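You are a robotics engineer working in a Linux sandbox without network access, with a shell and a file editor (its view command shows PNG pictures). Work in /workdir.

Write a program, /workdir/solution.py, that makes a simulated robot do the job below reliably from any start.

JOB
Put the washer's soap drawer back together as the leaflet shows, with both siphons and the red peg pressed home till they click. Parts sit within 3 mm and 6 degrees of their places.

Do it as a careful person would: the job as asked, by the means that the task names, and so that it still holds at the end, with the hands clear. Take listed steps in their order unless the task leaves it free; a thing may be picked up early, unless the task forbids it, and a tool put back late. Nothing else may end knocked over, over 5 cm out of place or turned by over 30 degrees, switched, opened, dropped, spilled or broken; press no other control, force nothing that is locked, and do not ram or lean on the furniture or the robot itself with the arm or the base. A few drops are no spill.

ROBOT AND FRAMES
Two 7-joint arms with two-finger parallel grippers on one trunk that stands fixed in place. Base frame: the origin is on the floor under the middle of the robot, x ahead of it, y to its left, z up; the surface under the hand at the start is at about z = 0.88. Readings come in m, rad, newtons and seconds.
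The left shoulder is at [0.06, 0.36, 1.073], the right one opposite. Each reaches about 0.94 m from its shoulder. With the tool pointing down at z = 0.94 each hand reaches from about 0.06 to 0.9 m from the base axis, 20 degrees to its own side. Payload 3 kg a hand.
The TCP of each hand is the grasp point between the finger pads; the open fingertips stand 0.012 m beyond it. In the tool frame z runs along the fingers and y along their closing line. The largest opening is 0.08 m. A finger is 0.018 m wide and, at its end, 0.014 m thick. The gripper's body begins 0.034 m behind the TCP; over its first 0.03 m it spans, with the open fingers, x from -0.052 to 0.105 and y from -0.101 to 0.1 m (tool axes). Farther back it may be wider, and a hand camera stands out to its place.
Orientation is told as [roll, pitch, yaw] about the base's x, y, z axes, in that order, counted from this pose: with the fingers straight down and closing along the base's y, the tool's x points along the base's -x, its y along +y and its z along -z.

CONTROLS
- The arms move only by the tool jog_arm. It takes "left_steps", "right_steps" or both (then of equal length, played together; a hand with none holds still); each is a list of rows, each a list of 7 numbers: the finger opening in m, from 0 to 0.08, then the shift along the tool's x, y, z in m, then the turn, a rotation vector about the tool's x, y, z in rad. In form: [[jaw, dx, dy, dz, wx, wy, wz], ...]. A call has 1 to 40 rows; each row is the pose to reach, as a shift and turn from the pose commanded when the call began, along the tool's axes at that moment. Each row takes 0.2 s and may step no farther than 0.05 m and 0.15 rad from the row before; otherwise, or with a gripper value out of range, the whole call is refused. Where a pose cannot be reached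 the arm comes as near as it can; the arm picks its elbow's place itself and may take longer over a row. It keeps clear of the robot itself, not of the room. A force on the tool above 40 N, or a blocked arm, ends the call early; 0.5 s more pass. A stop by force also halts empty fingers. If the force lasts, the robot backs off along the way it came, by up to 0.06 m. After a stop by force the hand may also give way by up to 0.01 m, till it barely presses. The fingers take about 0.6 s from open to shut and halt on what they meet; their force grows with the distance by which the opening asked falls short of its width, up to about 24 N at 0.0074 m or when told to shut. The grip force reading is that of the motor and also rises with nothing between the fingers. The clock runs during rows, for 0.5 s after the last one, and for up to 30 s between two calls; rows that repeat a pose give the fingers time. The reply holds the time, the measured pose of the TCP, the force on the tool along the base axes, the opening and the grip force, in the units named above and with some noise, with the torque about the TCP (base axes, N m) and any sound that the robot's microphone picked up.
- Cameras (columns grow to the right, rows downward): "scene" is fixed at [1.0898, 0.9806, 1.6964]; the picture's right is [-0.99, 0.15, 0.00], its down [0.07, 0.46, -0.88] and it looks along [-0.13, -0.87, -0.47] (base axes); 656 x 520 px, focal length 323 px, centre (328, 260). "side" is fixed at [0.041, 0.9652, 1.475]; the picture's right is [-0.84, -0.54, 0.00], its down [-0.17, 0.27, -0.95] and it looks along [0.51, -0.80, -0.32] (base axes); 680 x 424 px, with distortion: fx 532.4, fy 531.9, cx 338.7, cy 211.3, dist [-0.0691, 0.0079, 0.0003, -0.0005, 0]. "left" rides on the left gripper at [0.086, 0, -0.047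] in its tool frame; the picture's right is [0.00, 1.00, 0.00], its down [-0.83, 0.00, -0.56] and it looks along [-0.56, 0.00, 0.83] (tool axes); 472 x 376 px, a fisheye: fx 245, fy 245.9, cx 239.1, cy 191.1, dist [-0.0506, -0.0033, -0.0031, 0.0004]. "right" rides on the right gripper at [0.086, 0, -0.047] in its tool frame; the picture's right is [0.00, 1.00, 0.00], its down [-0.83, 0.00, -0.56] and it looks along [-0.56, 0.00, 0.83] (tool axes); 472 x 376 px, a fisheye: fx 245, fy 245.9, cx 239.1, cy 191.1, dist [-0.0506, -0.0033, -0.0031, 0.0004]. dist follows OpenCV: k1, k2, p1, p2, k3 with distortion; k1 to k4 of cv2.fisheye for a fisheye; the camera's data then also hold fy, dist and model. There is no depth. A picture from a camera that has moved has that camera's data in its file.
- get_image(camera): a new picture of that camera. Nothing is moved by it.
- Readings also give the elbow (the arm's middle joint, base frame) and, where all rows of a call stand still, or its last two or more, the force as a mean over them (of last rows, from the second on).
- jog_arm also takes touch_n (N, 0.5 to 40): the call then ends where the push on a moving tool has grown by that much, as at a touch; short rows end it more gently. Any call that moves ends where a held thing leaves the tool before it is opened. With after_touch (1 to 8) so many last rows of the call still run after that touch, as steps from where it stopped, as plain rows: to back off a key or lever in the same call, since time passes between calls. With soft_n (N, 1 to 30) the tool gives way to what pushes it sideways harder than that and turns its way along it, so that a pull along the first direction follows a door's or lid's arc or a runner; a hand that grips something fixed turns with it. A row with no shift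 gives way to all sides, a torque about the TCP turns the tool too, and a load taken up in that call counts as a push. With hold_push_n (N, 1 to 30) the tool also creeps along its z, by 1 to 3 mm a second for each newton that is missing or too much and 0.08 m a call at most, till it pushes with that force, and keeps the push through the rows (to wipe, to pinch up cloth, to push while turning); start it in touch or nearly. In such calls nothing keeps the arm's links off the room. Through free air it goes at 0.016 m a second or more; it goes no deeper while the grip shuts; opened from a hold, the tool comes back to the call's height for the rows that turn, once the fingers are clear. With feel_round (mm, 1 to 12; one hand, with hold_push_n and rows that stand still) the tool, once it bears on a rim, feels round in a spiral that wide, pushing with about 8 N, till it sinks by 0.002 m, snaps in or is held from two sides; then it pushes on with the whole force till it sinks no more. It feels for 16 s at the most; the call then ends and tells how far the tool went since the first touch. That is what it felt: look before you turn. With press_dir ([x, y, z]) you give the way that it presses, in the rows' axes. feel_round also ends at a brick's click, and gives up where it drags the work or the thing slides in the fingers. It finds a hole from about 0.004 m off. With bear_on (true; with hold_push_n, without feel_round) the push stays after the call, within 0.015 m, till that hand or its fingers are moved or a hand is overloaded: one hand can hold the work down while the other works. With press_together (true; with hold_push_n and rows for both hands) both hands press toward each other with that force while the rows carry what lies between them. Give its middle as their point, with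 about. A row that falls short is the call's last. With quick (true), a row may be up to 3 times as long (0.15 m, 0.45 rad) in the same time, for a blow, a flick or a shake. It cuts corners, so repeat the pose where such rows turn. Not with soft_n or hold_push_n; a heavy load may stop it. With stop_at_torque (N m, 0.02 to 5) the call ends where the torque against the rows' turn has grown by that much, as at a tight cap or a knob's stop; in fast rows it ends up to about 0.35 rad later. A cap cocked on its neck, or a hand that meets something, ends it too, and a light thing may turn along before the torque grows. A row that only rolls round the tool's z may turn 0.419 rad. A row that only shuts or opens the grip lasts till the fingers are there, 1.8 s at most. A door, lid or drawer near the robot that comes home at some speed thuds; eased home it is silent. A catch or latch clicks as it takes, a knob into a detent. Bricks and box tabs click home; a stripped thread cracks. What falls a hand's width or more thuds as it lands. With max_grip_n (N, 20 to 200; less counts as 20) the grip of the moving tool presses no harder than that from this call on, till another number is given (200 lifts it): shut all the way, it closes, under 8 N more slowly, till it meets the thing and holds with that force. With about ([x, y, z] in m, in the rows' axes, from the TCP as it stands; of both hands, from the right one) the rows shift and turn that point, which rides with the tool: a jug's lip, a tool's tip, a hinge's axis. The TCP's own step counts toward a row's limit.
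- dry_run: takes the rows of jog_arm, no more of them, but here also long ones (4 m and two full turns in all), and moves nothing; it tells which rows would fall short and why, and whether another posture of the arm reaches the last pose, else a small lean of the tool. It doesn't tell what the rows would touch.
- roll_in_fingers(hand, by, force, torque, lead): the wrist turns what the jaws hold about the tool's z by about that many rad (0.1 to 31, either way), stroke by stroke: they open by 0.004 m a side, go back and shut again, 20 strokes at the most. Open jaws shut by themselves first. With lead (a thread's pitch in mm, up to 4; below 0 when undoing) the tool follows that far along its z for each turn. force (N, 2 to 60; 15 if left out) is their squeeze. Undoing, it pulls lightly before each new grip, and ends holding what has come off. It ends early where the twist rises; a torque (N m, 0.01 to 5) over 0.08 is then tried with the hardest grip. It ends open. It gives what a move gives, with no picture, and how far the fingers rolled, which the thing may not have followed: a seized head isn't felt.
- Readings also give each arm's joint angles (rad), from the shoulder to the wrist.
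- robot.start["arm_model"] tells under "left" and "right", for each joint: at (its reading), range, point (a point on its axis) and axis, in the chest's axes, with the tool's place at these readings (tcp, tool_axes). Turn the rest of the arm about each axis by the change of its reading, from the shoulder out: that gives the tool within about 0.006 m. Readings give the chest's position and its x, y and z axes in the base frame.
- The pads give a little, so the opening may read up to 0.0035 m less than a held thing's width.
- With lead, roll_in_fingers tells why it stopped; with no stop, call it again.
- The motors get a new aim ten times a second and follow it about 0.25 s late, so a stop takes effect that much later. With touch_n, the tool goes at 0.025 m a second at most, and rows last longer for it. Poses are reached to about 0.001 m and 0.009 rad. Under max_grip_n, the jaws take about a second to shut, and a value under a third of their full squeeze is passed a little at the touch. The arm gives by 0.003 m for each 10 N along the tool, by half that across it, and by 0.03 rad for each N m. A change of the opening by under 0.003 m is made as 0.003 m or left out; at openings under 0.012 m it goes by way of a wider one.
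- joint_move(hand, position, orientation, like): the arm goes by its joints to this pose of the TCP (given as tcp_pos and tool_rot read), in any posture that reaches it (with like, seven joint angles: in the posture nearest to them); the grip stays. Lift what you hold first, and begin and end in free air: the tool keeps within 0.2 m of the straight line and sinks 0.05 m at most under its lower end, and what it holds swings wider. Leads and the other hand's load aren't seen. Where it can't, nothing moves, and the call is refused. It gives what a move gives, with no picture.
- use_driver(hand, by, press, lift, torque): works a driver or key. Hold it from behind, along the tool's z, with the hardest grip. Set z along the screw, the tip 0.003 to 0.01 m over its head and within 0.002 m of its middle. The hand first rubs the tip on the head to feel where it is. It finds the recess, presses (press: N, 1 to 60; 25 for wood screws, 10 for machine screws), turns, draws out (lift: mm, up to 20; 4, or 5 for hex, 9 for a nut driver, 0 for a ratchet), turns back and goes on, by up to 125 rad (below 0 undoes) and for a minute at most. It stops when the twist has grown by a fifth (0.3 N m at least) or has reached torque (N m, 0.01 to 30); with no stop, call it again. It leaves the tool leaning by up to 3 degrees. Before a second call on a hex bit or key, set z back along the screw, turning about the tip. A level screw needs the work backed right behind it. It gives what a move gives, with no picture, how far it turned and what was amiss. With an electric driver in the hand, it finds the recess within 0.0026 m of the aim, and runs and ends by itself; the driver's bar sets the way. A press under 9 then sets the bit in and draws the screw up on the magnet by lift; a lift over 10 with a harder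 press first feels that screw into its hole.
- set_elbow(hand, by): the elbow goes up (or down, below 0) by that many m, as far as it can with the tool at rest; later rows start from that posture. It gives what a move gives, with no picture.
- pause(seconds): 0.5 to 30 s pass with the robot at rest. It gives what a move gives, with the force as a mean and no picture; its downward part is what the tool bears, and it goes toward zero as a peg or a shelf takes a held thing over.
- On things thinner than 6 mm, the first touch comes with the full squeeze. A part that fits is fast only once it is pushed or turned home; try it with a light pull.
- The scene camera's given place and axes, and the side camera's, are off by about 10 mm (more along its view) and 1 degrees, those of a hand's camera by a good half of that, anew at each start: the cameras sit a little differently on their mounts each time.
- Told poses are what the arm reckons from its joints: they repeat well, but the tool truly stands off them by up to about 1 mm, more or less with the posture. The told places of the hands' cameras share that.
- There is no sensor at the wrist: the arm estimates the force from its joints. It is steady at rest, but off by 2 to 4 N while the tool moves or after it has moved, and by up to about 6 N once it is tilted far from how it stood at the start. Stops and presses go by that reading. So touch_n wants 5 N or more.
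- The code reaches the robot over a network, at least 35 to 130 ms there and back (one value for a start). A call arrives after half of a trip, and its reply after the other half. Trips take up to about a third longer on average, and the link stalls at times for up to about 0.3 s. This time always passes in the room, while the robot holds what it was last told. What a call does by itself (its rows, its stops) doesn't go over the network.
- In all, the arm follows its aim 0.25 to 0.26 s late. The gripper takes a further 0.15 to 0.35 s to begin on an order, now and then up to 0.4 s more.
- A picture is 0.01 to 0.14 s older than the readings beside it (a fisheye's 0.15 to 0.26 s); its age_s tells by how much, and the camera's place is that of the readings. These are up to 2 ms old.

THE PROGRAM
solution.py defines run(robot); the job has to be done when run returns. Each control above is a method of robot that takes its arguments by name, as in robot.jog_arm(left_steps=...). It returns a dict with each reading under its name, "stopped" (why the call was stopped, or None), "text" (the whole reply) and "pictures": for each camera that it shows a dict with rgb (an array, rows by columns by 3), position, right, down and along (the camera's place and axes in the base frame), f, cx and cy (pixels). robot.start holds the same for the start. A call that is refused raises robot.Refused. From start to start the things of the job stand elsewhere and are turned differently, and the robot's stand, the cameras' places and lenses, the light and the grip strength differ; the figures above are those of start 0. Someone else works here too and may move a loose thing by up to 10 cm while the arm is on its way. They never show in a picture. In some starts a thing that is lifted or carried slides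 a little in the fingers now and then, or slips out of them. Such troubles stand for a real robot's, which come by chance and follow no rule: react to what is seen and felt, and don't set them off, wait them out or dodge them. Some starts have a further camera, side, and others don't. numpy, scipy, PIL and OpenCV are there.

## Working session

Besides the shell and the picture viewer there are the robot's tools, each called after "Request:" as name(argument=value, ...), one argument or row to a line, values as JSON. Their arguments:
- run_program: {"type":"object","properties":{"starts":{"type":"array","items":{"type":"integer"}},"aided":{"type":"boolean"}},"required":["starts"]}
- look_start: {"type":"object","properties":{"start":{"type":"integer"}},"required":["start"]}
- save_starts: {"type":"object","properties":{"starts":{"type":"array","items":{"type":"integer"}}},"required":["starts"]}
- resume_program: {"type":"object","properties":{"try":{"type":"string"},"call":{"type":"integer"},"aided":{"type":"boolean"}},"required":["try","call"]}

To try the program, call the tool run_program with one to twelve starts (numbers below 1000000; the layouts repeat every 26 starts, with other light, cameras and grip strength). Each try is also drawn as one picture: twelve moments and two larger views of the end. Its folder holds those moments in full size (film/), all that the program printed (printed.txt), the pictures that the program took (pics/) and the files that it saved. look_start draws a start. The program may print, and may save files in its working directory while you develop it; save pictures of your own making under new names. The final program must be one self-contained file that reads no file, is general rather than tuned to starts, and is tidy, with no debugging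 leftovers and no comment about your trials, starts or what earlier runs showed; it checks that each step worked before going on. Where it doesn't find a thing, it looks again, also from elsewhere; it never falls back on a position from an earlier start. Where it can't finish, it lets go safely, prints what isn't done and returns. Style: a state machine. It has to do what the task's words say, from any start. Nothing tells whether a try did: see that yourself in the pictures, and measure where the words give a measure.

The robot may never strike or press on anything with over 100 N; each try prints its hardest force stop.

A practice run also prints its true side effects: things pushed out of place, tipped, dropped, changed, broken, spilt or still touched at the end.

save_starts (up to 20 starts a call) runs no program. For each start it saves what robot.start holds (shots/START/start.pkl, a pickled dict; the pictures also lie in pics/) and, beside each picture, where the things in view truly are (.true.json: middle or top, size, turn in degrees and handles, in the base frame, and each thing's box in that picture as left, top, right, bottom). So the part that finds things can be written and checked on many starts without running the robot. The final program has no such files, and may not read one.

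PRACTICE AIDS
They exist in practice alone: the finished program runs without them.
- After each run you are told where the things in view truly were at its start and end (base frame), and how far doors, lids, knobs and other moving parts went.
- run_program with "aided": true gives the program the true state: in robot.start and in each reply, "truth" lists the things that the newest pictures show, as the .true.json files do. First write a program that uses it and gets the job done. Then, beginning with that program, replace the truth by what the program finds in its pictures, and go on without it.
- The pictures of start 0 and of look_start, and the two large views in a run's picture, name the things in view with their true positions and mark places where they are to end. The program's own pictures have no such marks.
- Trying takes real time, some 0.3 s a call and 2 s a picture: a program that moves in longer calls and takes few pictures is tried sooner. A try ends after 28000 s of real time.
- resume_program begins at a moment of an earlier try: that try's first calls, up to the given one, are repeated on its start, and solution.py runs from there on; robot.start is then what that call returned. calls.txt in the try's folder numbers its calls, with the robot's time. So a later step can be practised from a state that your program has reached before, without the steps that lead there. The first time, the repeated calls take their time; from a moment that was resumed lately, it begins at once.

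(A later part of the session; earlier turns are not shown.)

```bash
cd /workdir && wc -l src/*.py dev/*.py && ls && cat build.py && cat src/a_geom.py src/b_model.py
```

```text
   246 src/a_geom.py
   206 src/b_model.py
   183 src/c_view.py
   308 src/d_find.py
   168 src/e_arm.py
   124 src/f_rig.py
   201 src/g_scene.py
   248 src/h_plan.py
    76 src/i_move.py
   317 src/j_job.py
    54 dev/collect.py
    59 dev/data.py
    29 dev/diag.py
    55 dev/fit0.py
    70 dev/fitbody.py
    38 dev/fitbody2.py
    58 dev/fitparts.py
    33 dev/fp2.py
    35 dev/fp3.py
    23 dev/fp4.py
    15 dev/fp5.py
     2 dev/h_short.py
    10 dev/kin0.py
    11 dev/leaf.py
    34 dev/lib0.py
    30 dev/ov.py
    11 dev/rv.py
    11 dev/s1.py
    30 dev/s2.py
    31 dev/t_arm.py
     8 dev/t_body.py
    19 dev/t_cal.py
    18 dev/t_parts.py
    17 dev/t_plan.py
    80 dev/tail.py
    11 dev/z.py
  2869 total
at.sh
build.py
dev
ed.py
lg.sh
pics
rect.py
runs
sheet.py
shots
solution.py
src
start0
tab.py
v
"""python build.py [final | hook file]"""
import glob,sys,re
src=''.join(open(f).read() for f in sorted(glob.glob('/workdir/src/*.py')))
if sys.argv[1:]!=['final']:
    job=src[src.index('class Job:'):]
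    states=sorted(set(re.findall(r'self\.(\w+)\b(?!\()',job))&set(re.findall(r'def (\w+)\(self\):',job)))+['finish']
    hook=open(sys.argv[1]).read() if sys.argv[1:] else 'def HOOK(job): job.run()\n'
    src+=f'\nSTATES={states}\n'+open('/workdir/dev/tail.py').read()+hook
open('/workdir/solution.py','w').write(src); compile(src,'s','exec'); print(len(src.splitlines()),'lines')
import itertools
import math
from collections import namedtuple

import cv2
import numpy as np
from scipy.optimize import least_squares
from scipy.spatial import cKDTree
from scipy.spatial.transform import Rotation

# ---------------------------------------------------------------------------
# Poses (4 x 4 matrices; most helpers also take stacks of them)
# ---------------------------------------------------------------------------

MM = 0.001
DEG = math.pi / 180
EX, EY, EZ = np.eye(3)
HANDS = ("left", "right")
OTHER = {"left": "right", "right": "left"}
TOOL_DOWN = np.diag([-1.0, 1.0, -1.0])


def pose(position=(0, 0, 0), axes=np.eye(3)):
    position, axes = np.asarray(position, float), np.asarray(axes, float)
    out = np.zeros(np.broadcast_shapes(position.shape[:-1], axes.shape[:-2]) + (4, 4))
    out[..., :3, :3], out[..., :3, 3], out[..., 3, 3] = axes, position, 1
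    return out


def turn(vector):
    vector = np.asarray(vector, float)
    return Rotation.from_rotvec(vector.reshape(-1, 3)).as_matrix().reshape(vector.shape + (3,))


def turn_vector(axes):
    return Rotation.from_matrix(axes.reshape(-1, 3, 3)).as_rotvec().reshape(axes.shape[:-1])


def inverse(t):
    back = np.swapaxes(t[..., :3, :3], -1, -2)
    return pose(-(back @ t[..., :3, 3:])[..., 0], back)


def apply(t, points):
    return points @ np.swapaxes(t[..., :3, :3], -1, -2) + t[..., None, :3, 3]


def spot(t, point):
    return t[..., :3, :3] @ np.asarray(point, float) + t[..., :3, 3]


def nudge(six):
    six = np.asarray(six, float)
    return pose(six[..., :3], turn(six[..., 3:]))


def difference(a, b):
    """The shift and turn that lead from pose a to pose b, in the axes of a."""
    between = inverse(a) @ b
    return np.concatenate([between[..., :3, 3], turn_vector(between[..., :3, :3])], -1)


def shifted(t, by):
    return pose(t[..., :3, 3] + by, t[..., :3, :3])


def raised(t, by):
    return shifted(t, by * EZ)


def backed(tool, by):
    return tool @ pose((0, 0, -by))


def unit(v):
    return v / (np.linalg.norm(v, axis=-1, keepdims=True) + 1e-12)


def axes_from(z, x):
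    z = unit(np.asarray(z, float))
    x = unit(x - z * np.sum(x * z, -1, keepdims=True))
    return np.stack([x, np.cross(z, x), np.broadcast_to(z, x.shape)], -1)


def size(v):
    return np.linalg.norm(v, axis=-1)


def spins(count):
    return pose(axes=turn(np.arange(count)[:, None] * 2 * math.pi / count * EZ))


ABOUT_TURN = spins(2)[1]


# ---------------------------------------------------------------------------
# Solids made of boxes: distances and rays
# ---------------------------------------------------------------------------

class Boxes:
    """Oriented boxes. frames may carry leading axes: one set of boxes for each of several poses."""

    def __init__(self, frames, halves):
        self.frames, self.halves = frames, halves

    @staticmethod
    def spanning(spans):
        """From rows of x0, x1, y0, y1, z0, z1 in mm."""
        spans = np.array(spans, float).reshape(-1, 3, 2) * MM
        return Boxes(pose(spans.mean(2)), np.abs(spans[..., 1] - spans[..., 0]) / 2)

    @staticmethod
    def around(x, y, z0, z1, radius, count=4):
        """An upright cylinder (mm) as a star of boxes."""
        axes = turn(np.arange(count)[:, None] * math.pi / count * EZ)
        half = np.array([radius, radius * math.tan(math.pi / 2 / count), (z1 - z0) / 2]) * MM
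        return Boxes(pose(np.array([x, y, (z0 + z1) / 2]) * MM, axes), np.tile(half, (count, 1)))

    @staticmethod
    def join(sets):
        sets = [s for s in sets if s is not None] or [Boxes.spanning([])]
        lead = np.broadcast_shapes(*[s.frames.shape[:-3] for s in sets])
        return Boxes(np.concatenate([np.broadcast_to(s.frames, lead + s.frames.shape[-3:]) for s in sets], -3),
                     np.concatenate([s.halves for s in sets]))

    def at(self, t):
        return Boxes(t[..., None, :, :] @ self.frames, self.halves)

    def grown(self, by):
        return Boxes(self.frames, np.maximum(self.halves + by, 0.1 * MM))

    def corners(self):
        signs = np.array(list(itertools.product((-1, 1), repeat=3)))
        points = apply(self.frames, signs * self.halves[:, None])
        return points.reshape(points.shape[:-3] + (-1, 3))

    def distance(self, points):
        """Signed distance of points (..., 3) from each box: (..., boxes)."""
        back = inverse(self.frames)
        local = (points @ back[:, :3, :3].reshape(-1, 3).T).reshape(points.shape[:-1] + self.halves.shape) + back[:, :3, 3]
        over = np.abs(local) - self.halves
        return size(np.maximum(over, 0)) + np.minimum(over.max(-1), 0)

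    def gap(self, fixed, enough=0.03):
        """The least gap to the fixed boxes for each pose, by separating axes; below 0 where they overlap."""
        lead = self.frames.shape[:-3]
        frames = self.frames.reshape((-1,) + self.frames.shape[-3:])
        out = np.full(len(frames), float(enough))
        if not len(fixed.halves) or not frames.size:
            return out.reshape(lead)
        for start in range(0, len(frames), 400):
            some = frames[start:start + 400]
            n, i, j = np.nonzero(fixed.distance(some[..., :3, 3]) - size(self.halves)[:, None] < enough)
            between = inverse(some)[n, i] @ fixed.frames[j]
            r, t, a, b = between[:, :3, :3], between[:, :3, 3], self.halves[i], fixed.halves[j]
            q = np.abs(r)
            best = np.maximum((np.abs(t) - a - np.einsum("nij,nj->ni", q, b)).max(1),
                              (np.abs(np.einsum("nij,ni->nj", r, t)) - b - np.einsum("nij,ni->nj", q, a)).max(1))
            near = best < enough
            n, r, q, t, a, b, best = n[near], r[near], q[near], t[near], a[near], b[near], best[near]
            u, v = [1, 2, 0], [2, 0, 1]
            apart = (np.abs(t[:, v, None] * r[:, u] - t[:, u, None] * r[:, v])
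                     - a[:, u, None] * q[:, v] - a[:, v, None] * q[:, u]
                     - b[:, None, u] * q[:, :, v] - b[:, None, v] * q[:, :, u])
            sine = np.sqrt(np.maximum(1 - r * r, 1e-12))
            best = np.maximum(best, np.where(sine > 0.02, apart / sine, -1).reshape(-1, 9).max(1, initial=-1))
            np.minimum.at(out, start + n, best)
        return out.reshape(lead)

    def depth(self, origins, rays):
        """How far each ray (n, 3) runs before it is in a box, for each pose; inf where it meets none."""
        back = inverse(self.frames).astype(np.float32)
        origins = np.broadcast_to(origins, rays.shape).T.astype(np.float32)
        rays = rays.T.astype(np.float32)
        out = np.full(self.frames.shape[:-3] + (rays.shape[1],), np.inf, np.float32)
        for k, half in enumerate(self.halves.astype(np.float32)):
            axes = back[..., k, :3, :3]
            steps = 1 / (axes @ rays + np.float32(1e-9))
            middle = -(axes @ origins + back[..., k, :3, 3:]) * steps
            reach = np.abs(steps) * half[:, None]
            enter, leave = np.maximum((middle - reach).max(-2), 0), (middle + reach).min(-2)
            np.minimum(out, np.where(enter < leave, enter, np.inf), out=out)
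        return out


class Shape:
    """A rigid thing of boxes and turned bodies (mm), with points along its edges for the cameras.

    A turned body is (x, y, profile), the profile being (z, radius) pairs from the bottom up and, for a
    hollow, down again inside. Each edge point has a direction and the normals of its two faces.
    """

    FACETS = 36

    def __init__(self, boxes=(), turned=(), step=2.5):
        flat = Boxes.spanning(boxes)
        outer, inner, edges = [flat], [flat.grown(-0.15 * MM)], [self._box_edges(flat, step * MM)]
        for x, y, profile in turned:
            edges.append(self._turned_edges(x, y, np.array(profile, float), step))
            for (z0, r0), (z1, r1) in zip(profile, profile[1:]):
                if z1 - z0 > 3:
                    outer.append(Boxes.around(x, y, z0, z1, max(r0, r1)))
                    inner.append(Boxes.around(x, y, z0 + 0.2, z1 - 0.2, 0.9 * min(r0, r1)))
                elif z1 > z0:
                    outer.append(Boxes.around(x, y, z0, z1, (r0 + r1) / 2))
        self.solid, self.core = Boxes.join(outer), Boxes.join(inner)
        self.points, self.along, self.face_a, self.face_b = np.concatenate(edges, 1)
        self.sharp = np.sum(self.face_a * self.face_b, 1) < 0.3
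        self.middle = np.average(self.solid.frames[:, :3, 3], 0, self.solid.halves.prod(1))
        self.radius = size(self.points - self.middle).max()
        filling = np.random.default_rng(0).uniform(self.points.min(0), self.points.max(0), (3000, 3))
        self.filling = filling[self.core.distance(filling).min(1) < 0][:150]

    @staticmethod
    def _box_edges(flat, step):
        rows = [np.zeros((4, 0, 3))]
        for frame, half in zip(flat.frames, flat.halves):
            for k, sa, sb in itertools.product(range(3), (-1, 1), (-1, 1)):
                t, a, b = np.eye(3)[k], sa * np.eye(3)[k - 1], sb * np.eye(3)[k - 2]
                count = max(1, int(2 * half[k] / step + 0.37))
                points = frame[:3, 3] + (a + b) * half + np.outer((np.arange(count) + 0.5) / count * 2 - 1, t * half)
                beside = points[:, None] + 0.4 * MM * np.array([a - b, b - a, a + b])
                points = points[flat.distance(beside).min((1, 2)) > 0]
                rows.append(np.stack(np.broadcast_arrays(points, t, a, b)))
        return np.concatenate(rows, 1)

    def _turned_edges(self, x, y, profile, step):
        angles = np.arange(self.FACETS) * 2 * math.pi / self.FACETS
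        out, before, after = [np.stack([np.cos(angles + d), np.sin(angles + d), 0 * angles], 1)
                              for d in (0, -math.pi / self.FACETS, math.pi / self.FACETS)]
        profile = np.vstack([[profile[0, 0], 0], profile, [profile[-1, 0], 0]])
        ways = unit(np.diff(profile, axis=0))
        rows = []
        for k in range(1, len(profile) - 1):
            (z, r), (a, b) = profile[k], ways[k - 1:k + 1]
            if a[1] * b[0] - a[0] * b[1] > 0:
                rows.append(np.stack([(np.array([x, y, z]) + r * out) * MM, np.cross(EZ, out),
                                      a[0] * out - a[1] * EZ, b[0] * out - b[1] * EZ]))
            if b[0] > 0.5:
                count = max(1, int(size(profile[k + 1] - profile[k]) / step + 0.37))
                for share in (np.arange(count) + 0.5) / count:
                    z, r = profile[k] + share * (profile[k + 1] - profile[k])
                    rows.append(np.stack([(np.array([x, y, z]) + r * out) * MM, b[0] * EZ + b[1] * out,
                                          b[0] * before - b[1] * EZ, b[0] * after - b[1] * EZ]))
        return np.concatenate(rows, 1)



# ---------------------------------------------------------------------------
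# The hand, the bench and the drawer (all sizes in mm)
# ---------------------------------------------------------------------------

TABLE_TOP, BOARD_TOP = 0.880, 0.889
WIDE_OPEN = 0.08
CAMERA = pose([0.086, 0, -0.047], axes_from([-0.562, 0, 0.827], EY))


def both_sides(spans):
    return [span for x0, x1, y0, y1, z0, z1 in spans for span in ((x0, x1, y0, y1, z0, z1), (x0, x1, -y1, -y0, z0, z1))]


def both_ends(spans):
    return [span for x0, x1, *rest in spans for span in ((x0, x1, *rest), (-x1, -x0, *rest))]


PALM = Boxes.spanning([(-19, 19, -102, 102, -48, -34), (-26, 26, -104, 104, -72, -48), (-32, 32, -104, 104, -104, -72),
                       (-53, -20, -17, 17, -80, -44), (-46, 46, -46, 46, -156, -100), (-30, 30, -92, 92, -142, -100)])
LENS = Boxes.spanning([(68, 112, -15, 15, -83, -44), (25, 80, -6, 6, -96, -60)])


def fingers(opening):
    half = opening / 2 / MM
    return Boxes.spanning(both_sides([(-9, 9, half, half + 14.5, 2, 12), (-9.5, 9.5, half, half + 18, -10, 2),
                                      (-11, 11, half + 5, half + 26, -35, -10)]))


def hand_boxes(opening):
    return Boxes.join([fingers(opening), PALM, LENS])


# The drawer's frame: origin under the middle of its box, x toward the rail for the front, z up.
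RIM = 46
BODY = Shape(
    boxes=[(-113, 113, -63, 63, 0, 3), (-110, 110, -1.55, 1.55, 3, 45.9), (-136.8, -113, -13, 13, 16, 30),
           (113, 117.5, -18, 18, 0, 45.9), (117.5, 121.4, -25.9, 25.9, 0, 45.9)]
    + both_sides([(-113, 113, 59.9, 63, 3, 45.9)]) + both_ends([(109.9, 113, -59.9, 59.9, 3, 45.9)]),
    turned=[(-75, -31, [(3, 3.6), (29.1, 3.6)]), (60, -31, [(3, 3.6), (29.1, 3.6)])], step=4)

# What is fixed on the bench, in the frame of the drawer as it stands in its corner blocks.
RACKS = [(-200, -50), (-260, -50), (-200, 30), (-260, 30)]
BOARD = (-300, 300, -110, 160, -30, 0)
FITTINGS = Boxes.spanning(
    [(x + a, x + b, y - 20, y + 20, 0, 14) for x, y in RACKS for a, b in ((-10.8, -2.7), (2.7, 10.8))]
    + [(230.5, 238.8, 30, 130, 0, 14), (255.2, 263.5, 30, 130, 0, 14)]
    + both_ends(both_sides([(113.5, 120, 43, 61, 0, 10), (88, 112, 63.5, 70, 0, 10)])))
FURNITURE = Boxes.join([
    Boxes.around(580, -55, -10, 45, 175), Boxes.around(580, -55, 45, 240, 155),
    Boxes.spanning([(395, 440, -100, -10, -10, 240), (298, 400, -72, -38, 204, 238), (-680, -388, -123, 175, -10, 18),
                    (-600, -427, -200, 250, -10, 15), (-585, -455, -200, 250, -10, 285), (-545, -495, 250, 340, 100, 260),
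                    (250, 350, 165, 325, -10, 40), (380, 500, 215, 335, -10, 35)])])
TABLE = Boxes.spanning([(-700, 700, -450, 330, -100, -9)])
BENCH = Boxes.join([TABLE, Boxes.spanning([BOARD, (-900, 900, -700, 700, -100, -9.5)])])
WORKPLACE = Boxes.spanning([(-470, 450, -380, 250, -9, 75)])

# The leaflet's frame: origin under its middle, x along its foot, y toward its back.
LEAFLET_GUESS = pose([0.01, 0.275, TABLE_TOP - BOARD_TOP])
LEAFLET_FACE = pose([0, -0.0725, 0], turn(-14 * DEG * EX))
LEAFLET_SHEET = Shape(boxes=[(-210, 210, 0, 1, 0, 296)], step=8)
LEAFLET = Boxes.join([Boxes.spanning([(-212, 212, -1, 30, 0, 297)]).at(LEAFLET_FACE),
                      Boxes.spanning([(-212, 212, -20, 75, 0, 200), (-212, 212, -45, 0, 0, 100)])])


# ---------------------------------------------------------------------------
# The loose parts: shapes, ways to hold them, and their places in the drawer
# ---------------------------------------------------------------------------

UNSURE = 5.0


class Grasps:
    """Tool poses in a part's frame, each with the width between the pads and a cost (from UNSURE on: no firm hold)."""

    def __init__(self, tools, widths, costs):
        self.tools, self.widths, self.costs = tools, widths, costs

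    def __getitem__(self, index):
        return Grasps(self.tools[index], self.widths[index], self.costs[index])

    def openings(self, spare):
        return np.clip(np.asarray(self.widths) + 2 * spare, 12.5 * MM, WIDE_OPEN)

    def hands(self, spare):
        """The hand's boxes in the tool's frame, the fingers standing `spare` off the part."""
        boxes = hand_boxes(0)
        frames = np.tile(boxes.frames, np.shape(self.widths) + (1, 1, 1))
        count = len(fingers(0).halves)
        frames[..., :count, 1, 3] += np.sign(frames[..., :count, 1, 3]) * self.openings(spare)[..., None] / 2
        return Boxes(frames, boxes.halves)


def pinches(closing, width, patch, anchors, cost=0.0, step=15):
    """Grasps that close along one axis of a part on a patch (x0 .. z1), from all round that axis.

    The fingertips reach past each anchor point. Grasps that cover little of the patch cost more.
    """
    low, high = np.array(patch, float).reshape(3, 2).T
    points = np.random.default_rng(0).uniform(low, high, (600, 3)) * MM
    area = np.prod(np.sort(high - low)[1:])
    y = np.eye(3)[closing]
    rows = []
    for angle, way, anchor, past in itertools.product(range(0, 360, step), (1, -1), anchors, (3, 6, 10)):
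        z = turn(y * angle * DEG) @ np.eye(3)[closing - 1]
        tool = pose((np.array(anchor) + z * (past - 12)) * MM, axes_from(z, way * np.cross(y, z)))
        local = apply(inverse(tool), points) / MM
        covered = local[(np.abs(local[:, 0]) < 8.5) & (np.abs(local[:, 2] - 1) < 10.5)]
        if len(covered) / len(points) * area > 30:
            reach = size(covered[:, [0, 2]].std(0))
            rows.append((tool, width * MM, cost + 0.25 * max(0, 6 - reach) + 0.15 * (past < 8) + 0.3 * (past < 5)))
    return rows


def skewed(middle, length, radius):
    """Grasps aslant a lying cylinder. They hold it in no certain way, but do to fetch it out of a corner."""
    rows = []
    for angle, tilt, way, past in itertools.product((15, 30, 45, 60, 75, 105, 120, 135, 150, 165), range(-30, 31, 15), (1, -1), (3, 6)):
        y = turn(EX * angle * DEG) @ EZ
        z = turn(y * tilt * DEG) @ EX
        width = length * abs(y[2]) + 2 * radius * abs(y[1])
        rows.append((pose((middle * EZ + z * (past - 12)) * MM, axes_from(z, way * np.cross(y, z))), width * MM, UNSURE + 0.5 * (past < 5)))
    return rows


class Kind:
    """A kind of part. It looks the same after `turns` even turns about its z; racks are where it can stand."""

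    def __init__(self, colour, shape, turns, rows, racks=(), shiny=(), bored=False):
        self.colour, self.shape, self.spins, self.round, self.bored = colour, shape, spins(turns), turns > 2, bored
        self.racks, self.shiny = [pose((x * MM, y * MM, 0)) for x, y in racks], Boxes.spanning(shiny)
        grasps = Grasps(*map(np.array, zip(*rows)))
        grasps.costs += 12 * size(grasps.tools[:, :3, 3] - shape.middle)
        for back in (0, 10 * MM, 20 * MM, 35 * MM):
            grasps = grasps[grasps.hands(2.5 * MM).at(backed(grasps.tools, back)).gap(shape.solid, 0.005) > 0.6 * MM]
        keys = np.round((self.spins[:, None] @ grasps.tools)[..., :3, :].reshape(turns, -1, 12), 4) + 0.0
        firsts = {min(map(bytes, keys[:, k])): k for k in reversed(range(keys.shape[1]))}
        self.grasps = grasps[sorted(firsts.values())]


def siphon(colour):
    return Kind(colour, Shape(turned=[(0, 0, [(0, 9.3), (37.2, 9.3), (39, 7.6)])]), 24,
                pinches(1, 19, (-2, 2, 0, 0, 0, 37), [(0, 0, z) for z in (7, 13, 19, 26, 33)])
                + pinches(2, 39, (-7, 7, -7, 7, 19.5, 19.5), [(0, 0, 19.5)], 1.0, step=360) + skewed(19.5, 39, 9.5), bored=True)


def plate(colour):
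    return Kind(colour, Shape(boxes=[(-1.9, 1.9, -28.45, 28.45, 0, 42), (-1.9, 1.9, -13.6, 13.6, 42, 59.7)]), 2,
                pinches(0, 4, (0, 0, -13, 13, 40, 60), [(0, 0, 53)])
                + pinches(0, 4, (0, 0, -13, 13, 15, 60), [(0, 0, 45), (0, 0, 37)])
                + pinches(0, 4, (0, 0, -28, 28, 0, 42), [(0, 20, 32), (0, 20, 10), (0, 0, 8)], 0.5, step=30)
                + pinches(1, 57, (-2, 2, 0, 0, 0, 42), [(0, 0, 12), (0, 0, 30), (5, 0, 12), (5, 0, 30)], 0.8)
                + pinches(2, 60, (-2, 2, -13, 13, 30, 30), [(0, 0, 30), (5, 0, 30)], 1.2), racks=RACKS)


BEAKER = Kind("teal", Shape(turned=[(0, 0, [(0, 16.8), (28, 18.9), (55, 20.9), (55, 17.8), (30, 16)])]), 24,
              [row for z in (12, 28, 49) for row in pinches(1, 34.8 + z * 0.145, (-3, 3, 0, 0, 0, 55), [(0, 0, z)])])
COVER = Kind("pink", Shape(boxes=[(-30, 30, -31.4, 31.4, 8, 11), (-15.5, 15.5, -2.6, 2.6, 11, 26)]
                           + both_sides([(-26.5, 26.5, 25.6, 28.6, 0, 8)])), 2,
             pinches(1, 6, (-15, 15, 0, 0, 11, 26), [(0, 0, 23), (9, 0, 23)])
             + pinches(0, 60, (0, 0, -31, 31, 8, 11), [(0, 0, 9.5), (0, 18, 9.5)], 1.0)
             + pinches(1, 63, (-30, 30, 0, 0, 8, 11), [(0, 0, 9.5), (18, 0, 9.5)], 1.0)
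             + pinches(2, 3, (16, 30, -24, 24, 9.5, 9.5), [(25, 0, 9.5)], 0.8, step=30))
PEG = Kind("red", Shape(turned=[(0, 0, [(0, 2.8), (13, 2.8), (13, 8.9), (35, 8.9)])]), 24,
           pinches(1, 18, (-2, 2, 0, 0, 13, 35), [(0, 0, 19), (0, 0, 24), (0, 0, 29)])
           + pinches(1, 6.5, (-2, 2, 0, 0, 0, 13), [(0, 0, 1), (0, 0, 3)], 0.3) + skewed(21, 35, 9))
FRONT = Kind("black", Shape(boxes=[(0, 7, -72, 72, 0, 64), (7, 19, -44, 44, 43, 53.5), (-8, 0, -33, 33, 46, 52)]
                            + both_sides([(-8, 0, 27, 33, 0, 46), (-8, -5, 18.8, 27, 0, 46)]), step=3.5), 1,
             pinches(0, 7, (3.5, 3.5, -72, 72, 53, 64), [(3.5, 0, 61)])
             + pinches(0, 7, (3.5, 3.5, -72, 72, 0, 64), [(3.5, y, z) for y in (-60, 60) for z in (12, 32, 54)], 1.0, step=30)
             + pinches(2, 64, (0, 7, -72, 72, 32, 32), [(3.5, y, 32) for y in (-20, 0, 20)], 0.3)
             + pinches(2, 64, (0, 7, -72, 72, 32, 32), [(3.5, y, 32) for y in (-55, -38, 38, 55)], 0.8)
             + pinches(1, 66, (-8, 0, 0, 0, 0, 52), [(-7, 0, 18), (-7, 0, 36)], 0.3)
             + pinches(2, 10.5, (7, 19, -44, 44, 48.2, 48.2), [(16, y, 48.2) for y in (-32, 0, 32)], 0.5),
             racks=[(247.5, 80)], shiny=[(7, 19, -44, 44, 43, 53.5)])


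class Part:
    """A part of the job: its seat in the drawer, and what is known of it.

    Above the seat (all in mm), it meets its guide at `entry` and is let go at `release`.
    """

    def __init__(self, name, kind, seat, entry, release=0, clicks=False):
        self.name, self.kind, self.shape, self.clicks = name, kind, kind.shape, clicks
        self.seat, self.entry, self.release = pose(np.array(seat) * MM), entry * MM, release * MM
        self.hover = max((RIM + 7) * MM - self.seat[2, 3], self.entry + 7 * MM)
        self.pose, self.bore = None, 0.0
        self.holder, self.grasp = None, None
        self.clicked, self.done = False, False
        self.presses, self.setbacks = 0, 0


def leaflet_steps():
    divider = plate("grey")
    return [Part("softener siphon", siphon("purple"), (-75, -31, 4.5), 25, 9, clicks=True),
            Part("bleach siphon", siphon("yellow"), (60, -31, 4.5), 25, 9, clicks=True),
            Part("first divider", divider, (0, -31, 3), 43),
            Part("second divider", divider, (40, 31, 3), 43),
            Part("fluff sieve", plate("green"), (-80, 31, 3), 43),
            Part("liquid gate", plate("blue"), (-20, 31, 3), 43),
            Part("measuring beaker", BEAKER, (78, 31, 3), 8, 1.5),
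            Part("softener cover", COVER, (-78, -31, 38), 8),
            Part("release peg", PEG, (-125, 0, 17), 13, 5, clicks=True),
            Part("drawer front", FRONT, (122, 0, 0), 46)]
```

```bash
cd /workdir && cat src/c_view.py
```

```text
# ---------------------------------------------------------------------------
# Pictures, and fitting shapes to their edges
# ---------------------------------------------------------------------------

def within(value, low, high, soft):
    return np.clip(np.minimum(value - low, high - value) / soft + 0.5, 0, 1)


# Hue from and to (degrees), and the least saturation.
HUES = {"pink": (-55, -6, 0.2), "red": (-5, 15, 0.48), "yellow": (41, 66, 0.5), "green": (72, 135, 0.28),
        "teal": (155, 199, 0.28), "blue": (206, 238, 0.28), "purple": (250, 290, 0.25)}


def colour_match(rgb, colour, on_drawer):
    """How well each pixel shows the colour, from 0 to 1. In front of the drawer, grey has to be darker to count."""
    hue, saturation, value = np.moveaxis(cv2.cvtColor(rgb / np.float32(255), cv2.COLOR_RGB2HSV), -1, 0)
    if colour in HUES:
        low, high, least = HUES[colour]
        least = least * np.clip((1.15 - value) / 0.4, 0.5, 1)
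        return within((hue + 60) % 360 - 60, low, high, 4) * within(saturation, least, 2, 0.1) * (value > 0.02)
    warmth = (rgb[..., 0] - rgb[..., 2]) / (rgb.max(-1) + 1)
    plain = within(saturation + 0.3 * value, -1, 0.41, 0.08)
    if colour == "grey":
        return plain * within(value, 0.13, np.where(on_drawer, 0.3, 0.72), 0.06) * within(warmth, -0.15, 1, 0.06)
    dark = within(value, -1, np.where(on_drawer, 0.22, 0.32), 0.06) * within(saturation * value, -1, 0.08, 0.02)
    return np.maximum(dark, plain * within(value, 0, 0.6, 0.1) * within(warmth, -0.25, 0.1, 0.06) * ~on_drawer)


class View:
    """A picture of a hand's camera. frame is the camera's pose, hides is what may stand in its way."""

    def __init__(self, picture, hand):
        self.hand = hand
        self.rgb = np.asarray(picture["rgb"])
        self.smooth = cv2.GaussianBlur(self.rgb.astype(np.float32), (0, 0), 0.6)
        self.focal = np.array([picture["f"], picture.get("fy", picture["f"])])
        self.centre = np.array([picture["cx"], picture["cy"]])
        self.bend = np.array(picture.get("dist", np.zeros(4)), float)[:4]
        u, _, vt = np.linalg.svd(np.array([picture["right"], picture["down"], picture["along"]], float).T)
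        self.told = pose(picture["position"], u @ vt)
        self.frame = self.told
        self.hides = Boxes.join([])
        self._white, self._on_drawer, self._on_wood, self._tints = None, None, None, {}

    @property
    def eye(self):
        return self.frame[:3, 3]

    def _bent(self, angle):
        square = angle * angle
        return angle * (1 + square * np.polyval(self.bend[::-1], square))

    def pixels(self, points):
        local = (points - self.eye) @ self.frame[:3, :3]
        off = size(local[..., :2])[..., None] + 1e-12
        angle = np.minimum(np.arctan2(off, local[..., 2:]), 1.4)
        return self.centre + self.focal * self._bent(angle) * local[..., :2] / off

    def rays(self, pixels):
        flat = (pixels - self.centre) / self.focal
        off = size(flat)[..., None] + 1e-12
        angle = off.copy()
        for _ in range(8):
            angle += off - self._bent(angle)
        return np.concatenate([np.sin(angle) * flat / off, np.cos(angle)], -1) @ self.frame[:3, :3].T

    def inside(self, pixels):
        limit = np.array(self.rgb.shape[1::-1]) - 4
        return np.all((pixels > 3) & (pixels < limit), -1) & (size((pixels - self.centre) / self.focal) < 0.96)

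    def clear(self, points, others=None):
        """Whether neither the robot nor those other boxes stand between the camera and each point."""
        rays = self.eye - points
        return Boxes.join([self.hides, others]).depth(points, unit(rays)) > size(rays)

    def sample(self, image, pixels):
        pixels = pixels.astype(np.float32)
        return cv2.remap(image, pixels[..., 0], pixels[..., 1], cv2.INTER_LINEAR, borderMode=cv2.BORDER_REPLICATE)

    def set_backdrop(self, white, drawer, foreign):
        """Notes the camera's colour cast, and which pixels show the drawer and which the bare bench."""
        rows, columns = self.rgb.shape[:2]
        pixels = np.mgrid[1.5:rows:4, 1.5:columns:4][::-1].transpose(1, 2, 0)
        rays = self.rays(pixels).reshape(-1, 3)
        on_drawer = np.isfinite(BODY.solid.grown(2 * MM).at(drawer).depth(self.eye, rays))
        on_wood = (np.isfinite(TABLE.at(drawer).depth(self.eye, rays)) & self.inside(pixels).ravel()
                   & np.isinf(Boxes.join([self.hides, foreign]).depth(self.eye, rays)))
        self._on_drawer, self._on_wood = [cv2.resize(np.uint8(mask).reshape(pixels.shape[:2]), (columns, rows)) > 0
                                          for mask in (on_drawer, on_wood)]
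        self._white, self._tints = np.float32(white), {}

    def tint(self, colour):
        """How well each pixel shows that colour. Grey and black away from the wood tell nothing: 0.5."""
        if colour not in self._tints:
            match = colour_match(self.smooth / self._white, colour, self._on_drawer)
            self._tints[colour] = np.float32(match if colour in HUES else np.where(self._on_wood, match, np.minimum(match, 0.5)))
        return self._tints[colour]


class Edges:
    """The points of a shape's edges that a view shows, and where the picture has them."""

    def __init__(self, view, shape, t, reach, others=None, colour=None, creases=True):
        self.view = view
        toward = unit(spot(inverse(t), view.eye) - shape.points)
        a, b = np.sum(toward * shape.face_a, 1), np.sum(toward * shape.face_b, 1)
        outline = a * b < 0
        pick = np.nonzero(outline | (shape.sharp & (np.minimum(a, b) > 0) & creases))[0]
        pick = pick[np.abs(np.sum(toward[pick] * shape.along[pick], 1)) < 0.97]
        pick = pick[view.inside(view.pixels(apply(t, shape.points[pick])))]
        pick = pick[np.isinf(shape.core.depth(shape.points[pick], toward[pick]))]
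        pick = pick[view.clear(apply(t, shape.points[pick] + toward[pick] * MM), others)]
        outward = unit(shape.face_a[pick] + shape.face_b[pick])
        if not creases:
            free = np.isinf(shape.core.depth(shape.points[pick] + outward * MM, -toward[pick]))
            pick, outward = pick[free], outward[free]
        self.index, self.points = pick, shape.points[pick]
        self.normal, self.found, self.weight = np.zeros((len(pick), 2)), np.zeros((len(pick), 2)), np.zeros(len(pick))
        if len(pick):
            pixels = view.pixels(apply(t, self.points))
            along = unit(view.pixels(apply(t, self.points + 0.1 * MM * shape.along[pick])) - pixels)
            self.normal = along[:, ::-1] * (-1, 1)
            out = view.pixels(apply(t, self.points + 0.1 * MM * outward)) - pixels
            self.normal *= np.where(np.sum(out * self.normal, 1) < 0, -1, 1)[:, None]
            self._search(pixels, along, reach, colour, outline[pick] & (not creases))

    def _search(self, pixels, along, reach, colour, bordering):
        steps = np.arange(-reach - 2, reach + 2.01, 0.25)
        line = pixels[:, None] + steps[:, None] * self.normal[:, None]
        profile = sum(self.view.sample(self.view.smooth, line + k * along[:, None]) for k in (-1, 0, 1)) / 3
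        slope = size(profile[:, 4:] - profile[:, :-4])[:, 5:-5]
        steps, middle = steps[8:-8], slope[:, 1:-1]
        score = middle * (middle >= slope[:, :-2]) * (middle > slope[:, 2:]) * np.exp(-0.5 * (steps / reach) ** 2)
        if colour:
            tint = self.view.sample(self.view.tint(colour), line)
            step = np.clip((tint[:, :-16] - tint[:, 16:] - 0.1) / 0.4, 0, 1)
            score *= np.where(bordering[:, None], step, 1)
        rows, best = np.arange(len(pixels)), score.argmax(1)
        before, peak, after = slope[rows, best], slope[rows, best + 1], slope[rows, best + 2]
        offset = steps[best] + 0.25 * np.clip(0.5 * (before - after) / (before - 2 * peak + after - 1e-9), -1, 1)
        self.found = pixels + offset[:, None] * self.normal
        self.weight = np.clip((score[rows, best] - 4) / 10, 0, 1)

    def misses(self, t):
        return np.sum((self.view.pixels(apply(t, self.points)) - self.found) * self.normal, -1)

    def system(self, t, tolerance):
        """Normal equations for a small shift and turn of t along its own axes."""
        miss = self.misses(t)
        slopes = (self.misses(t @ nudge(np.eye(6) * 1e-5)) - miss) / 1e-5
        weight = self.weight / (1 + (miss / tolerance) ** 2) ** 2 / EDGE_NOISE ** 2
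        return (slopes * weight) @ slopes.T, (slopes * weight) @ miss


EDGE_NOISE = 0.8


class Fit:
    """A shape's pose, fitted to the edges in some views, starting from and held near a guess.

    The spread tells how far the pose may differ from the guess: six numbers along and about the axes of
    the frame `about` (the shape's own if not given). support is the share of edge points that agree.
    """

    def __init__(self, views, shape, guess, spread, about=None, reaches=(4, 2.5, 1.5, 1.5), start=None, **how):
        link = np.eye(4) if about is None else inverse(about) @ guess
        carry = np.zeros((6, 6))
        carry[:3, :3] = carry[3:, 3:] = link[:3, :3]
        carry[:3, 3:] = np.cross(link[:3, 3], link[:3, :3].T).T
        prior = carry.T @ np.diag(np.asarray(spread, float) ** -2.0) @ carry
        self.pose = guess if start is None else start
        for reach in reaches:
            self.edges = [Edges(view, shape, self.pose, reach, **how) for view in views]
            for _ in range(3):
                systems = [e.system(self.pose, max(0.6, reach * 0.6)) for e in self.edges]
                self.knowledge = sum((s[0] for s in systems), np.zeros((6, 6)))
                pull = sum(s[1] for s in systems) + prior @ difference(guess, self.pose)
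                self.pose = self.pose @ nudge(-np.linalg.solve(self.knowledge + prior, pull))
        agree = np.concatenate([(np.abs(e.misses(self.pose)) < 0.9) * (e.weight > 0.3) for e in self.edges] + [[]])
        self.count = len(agree)
        self.support = agree.sum() / max(self.count, 1)
```

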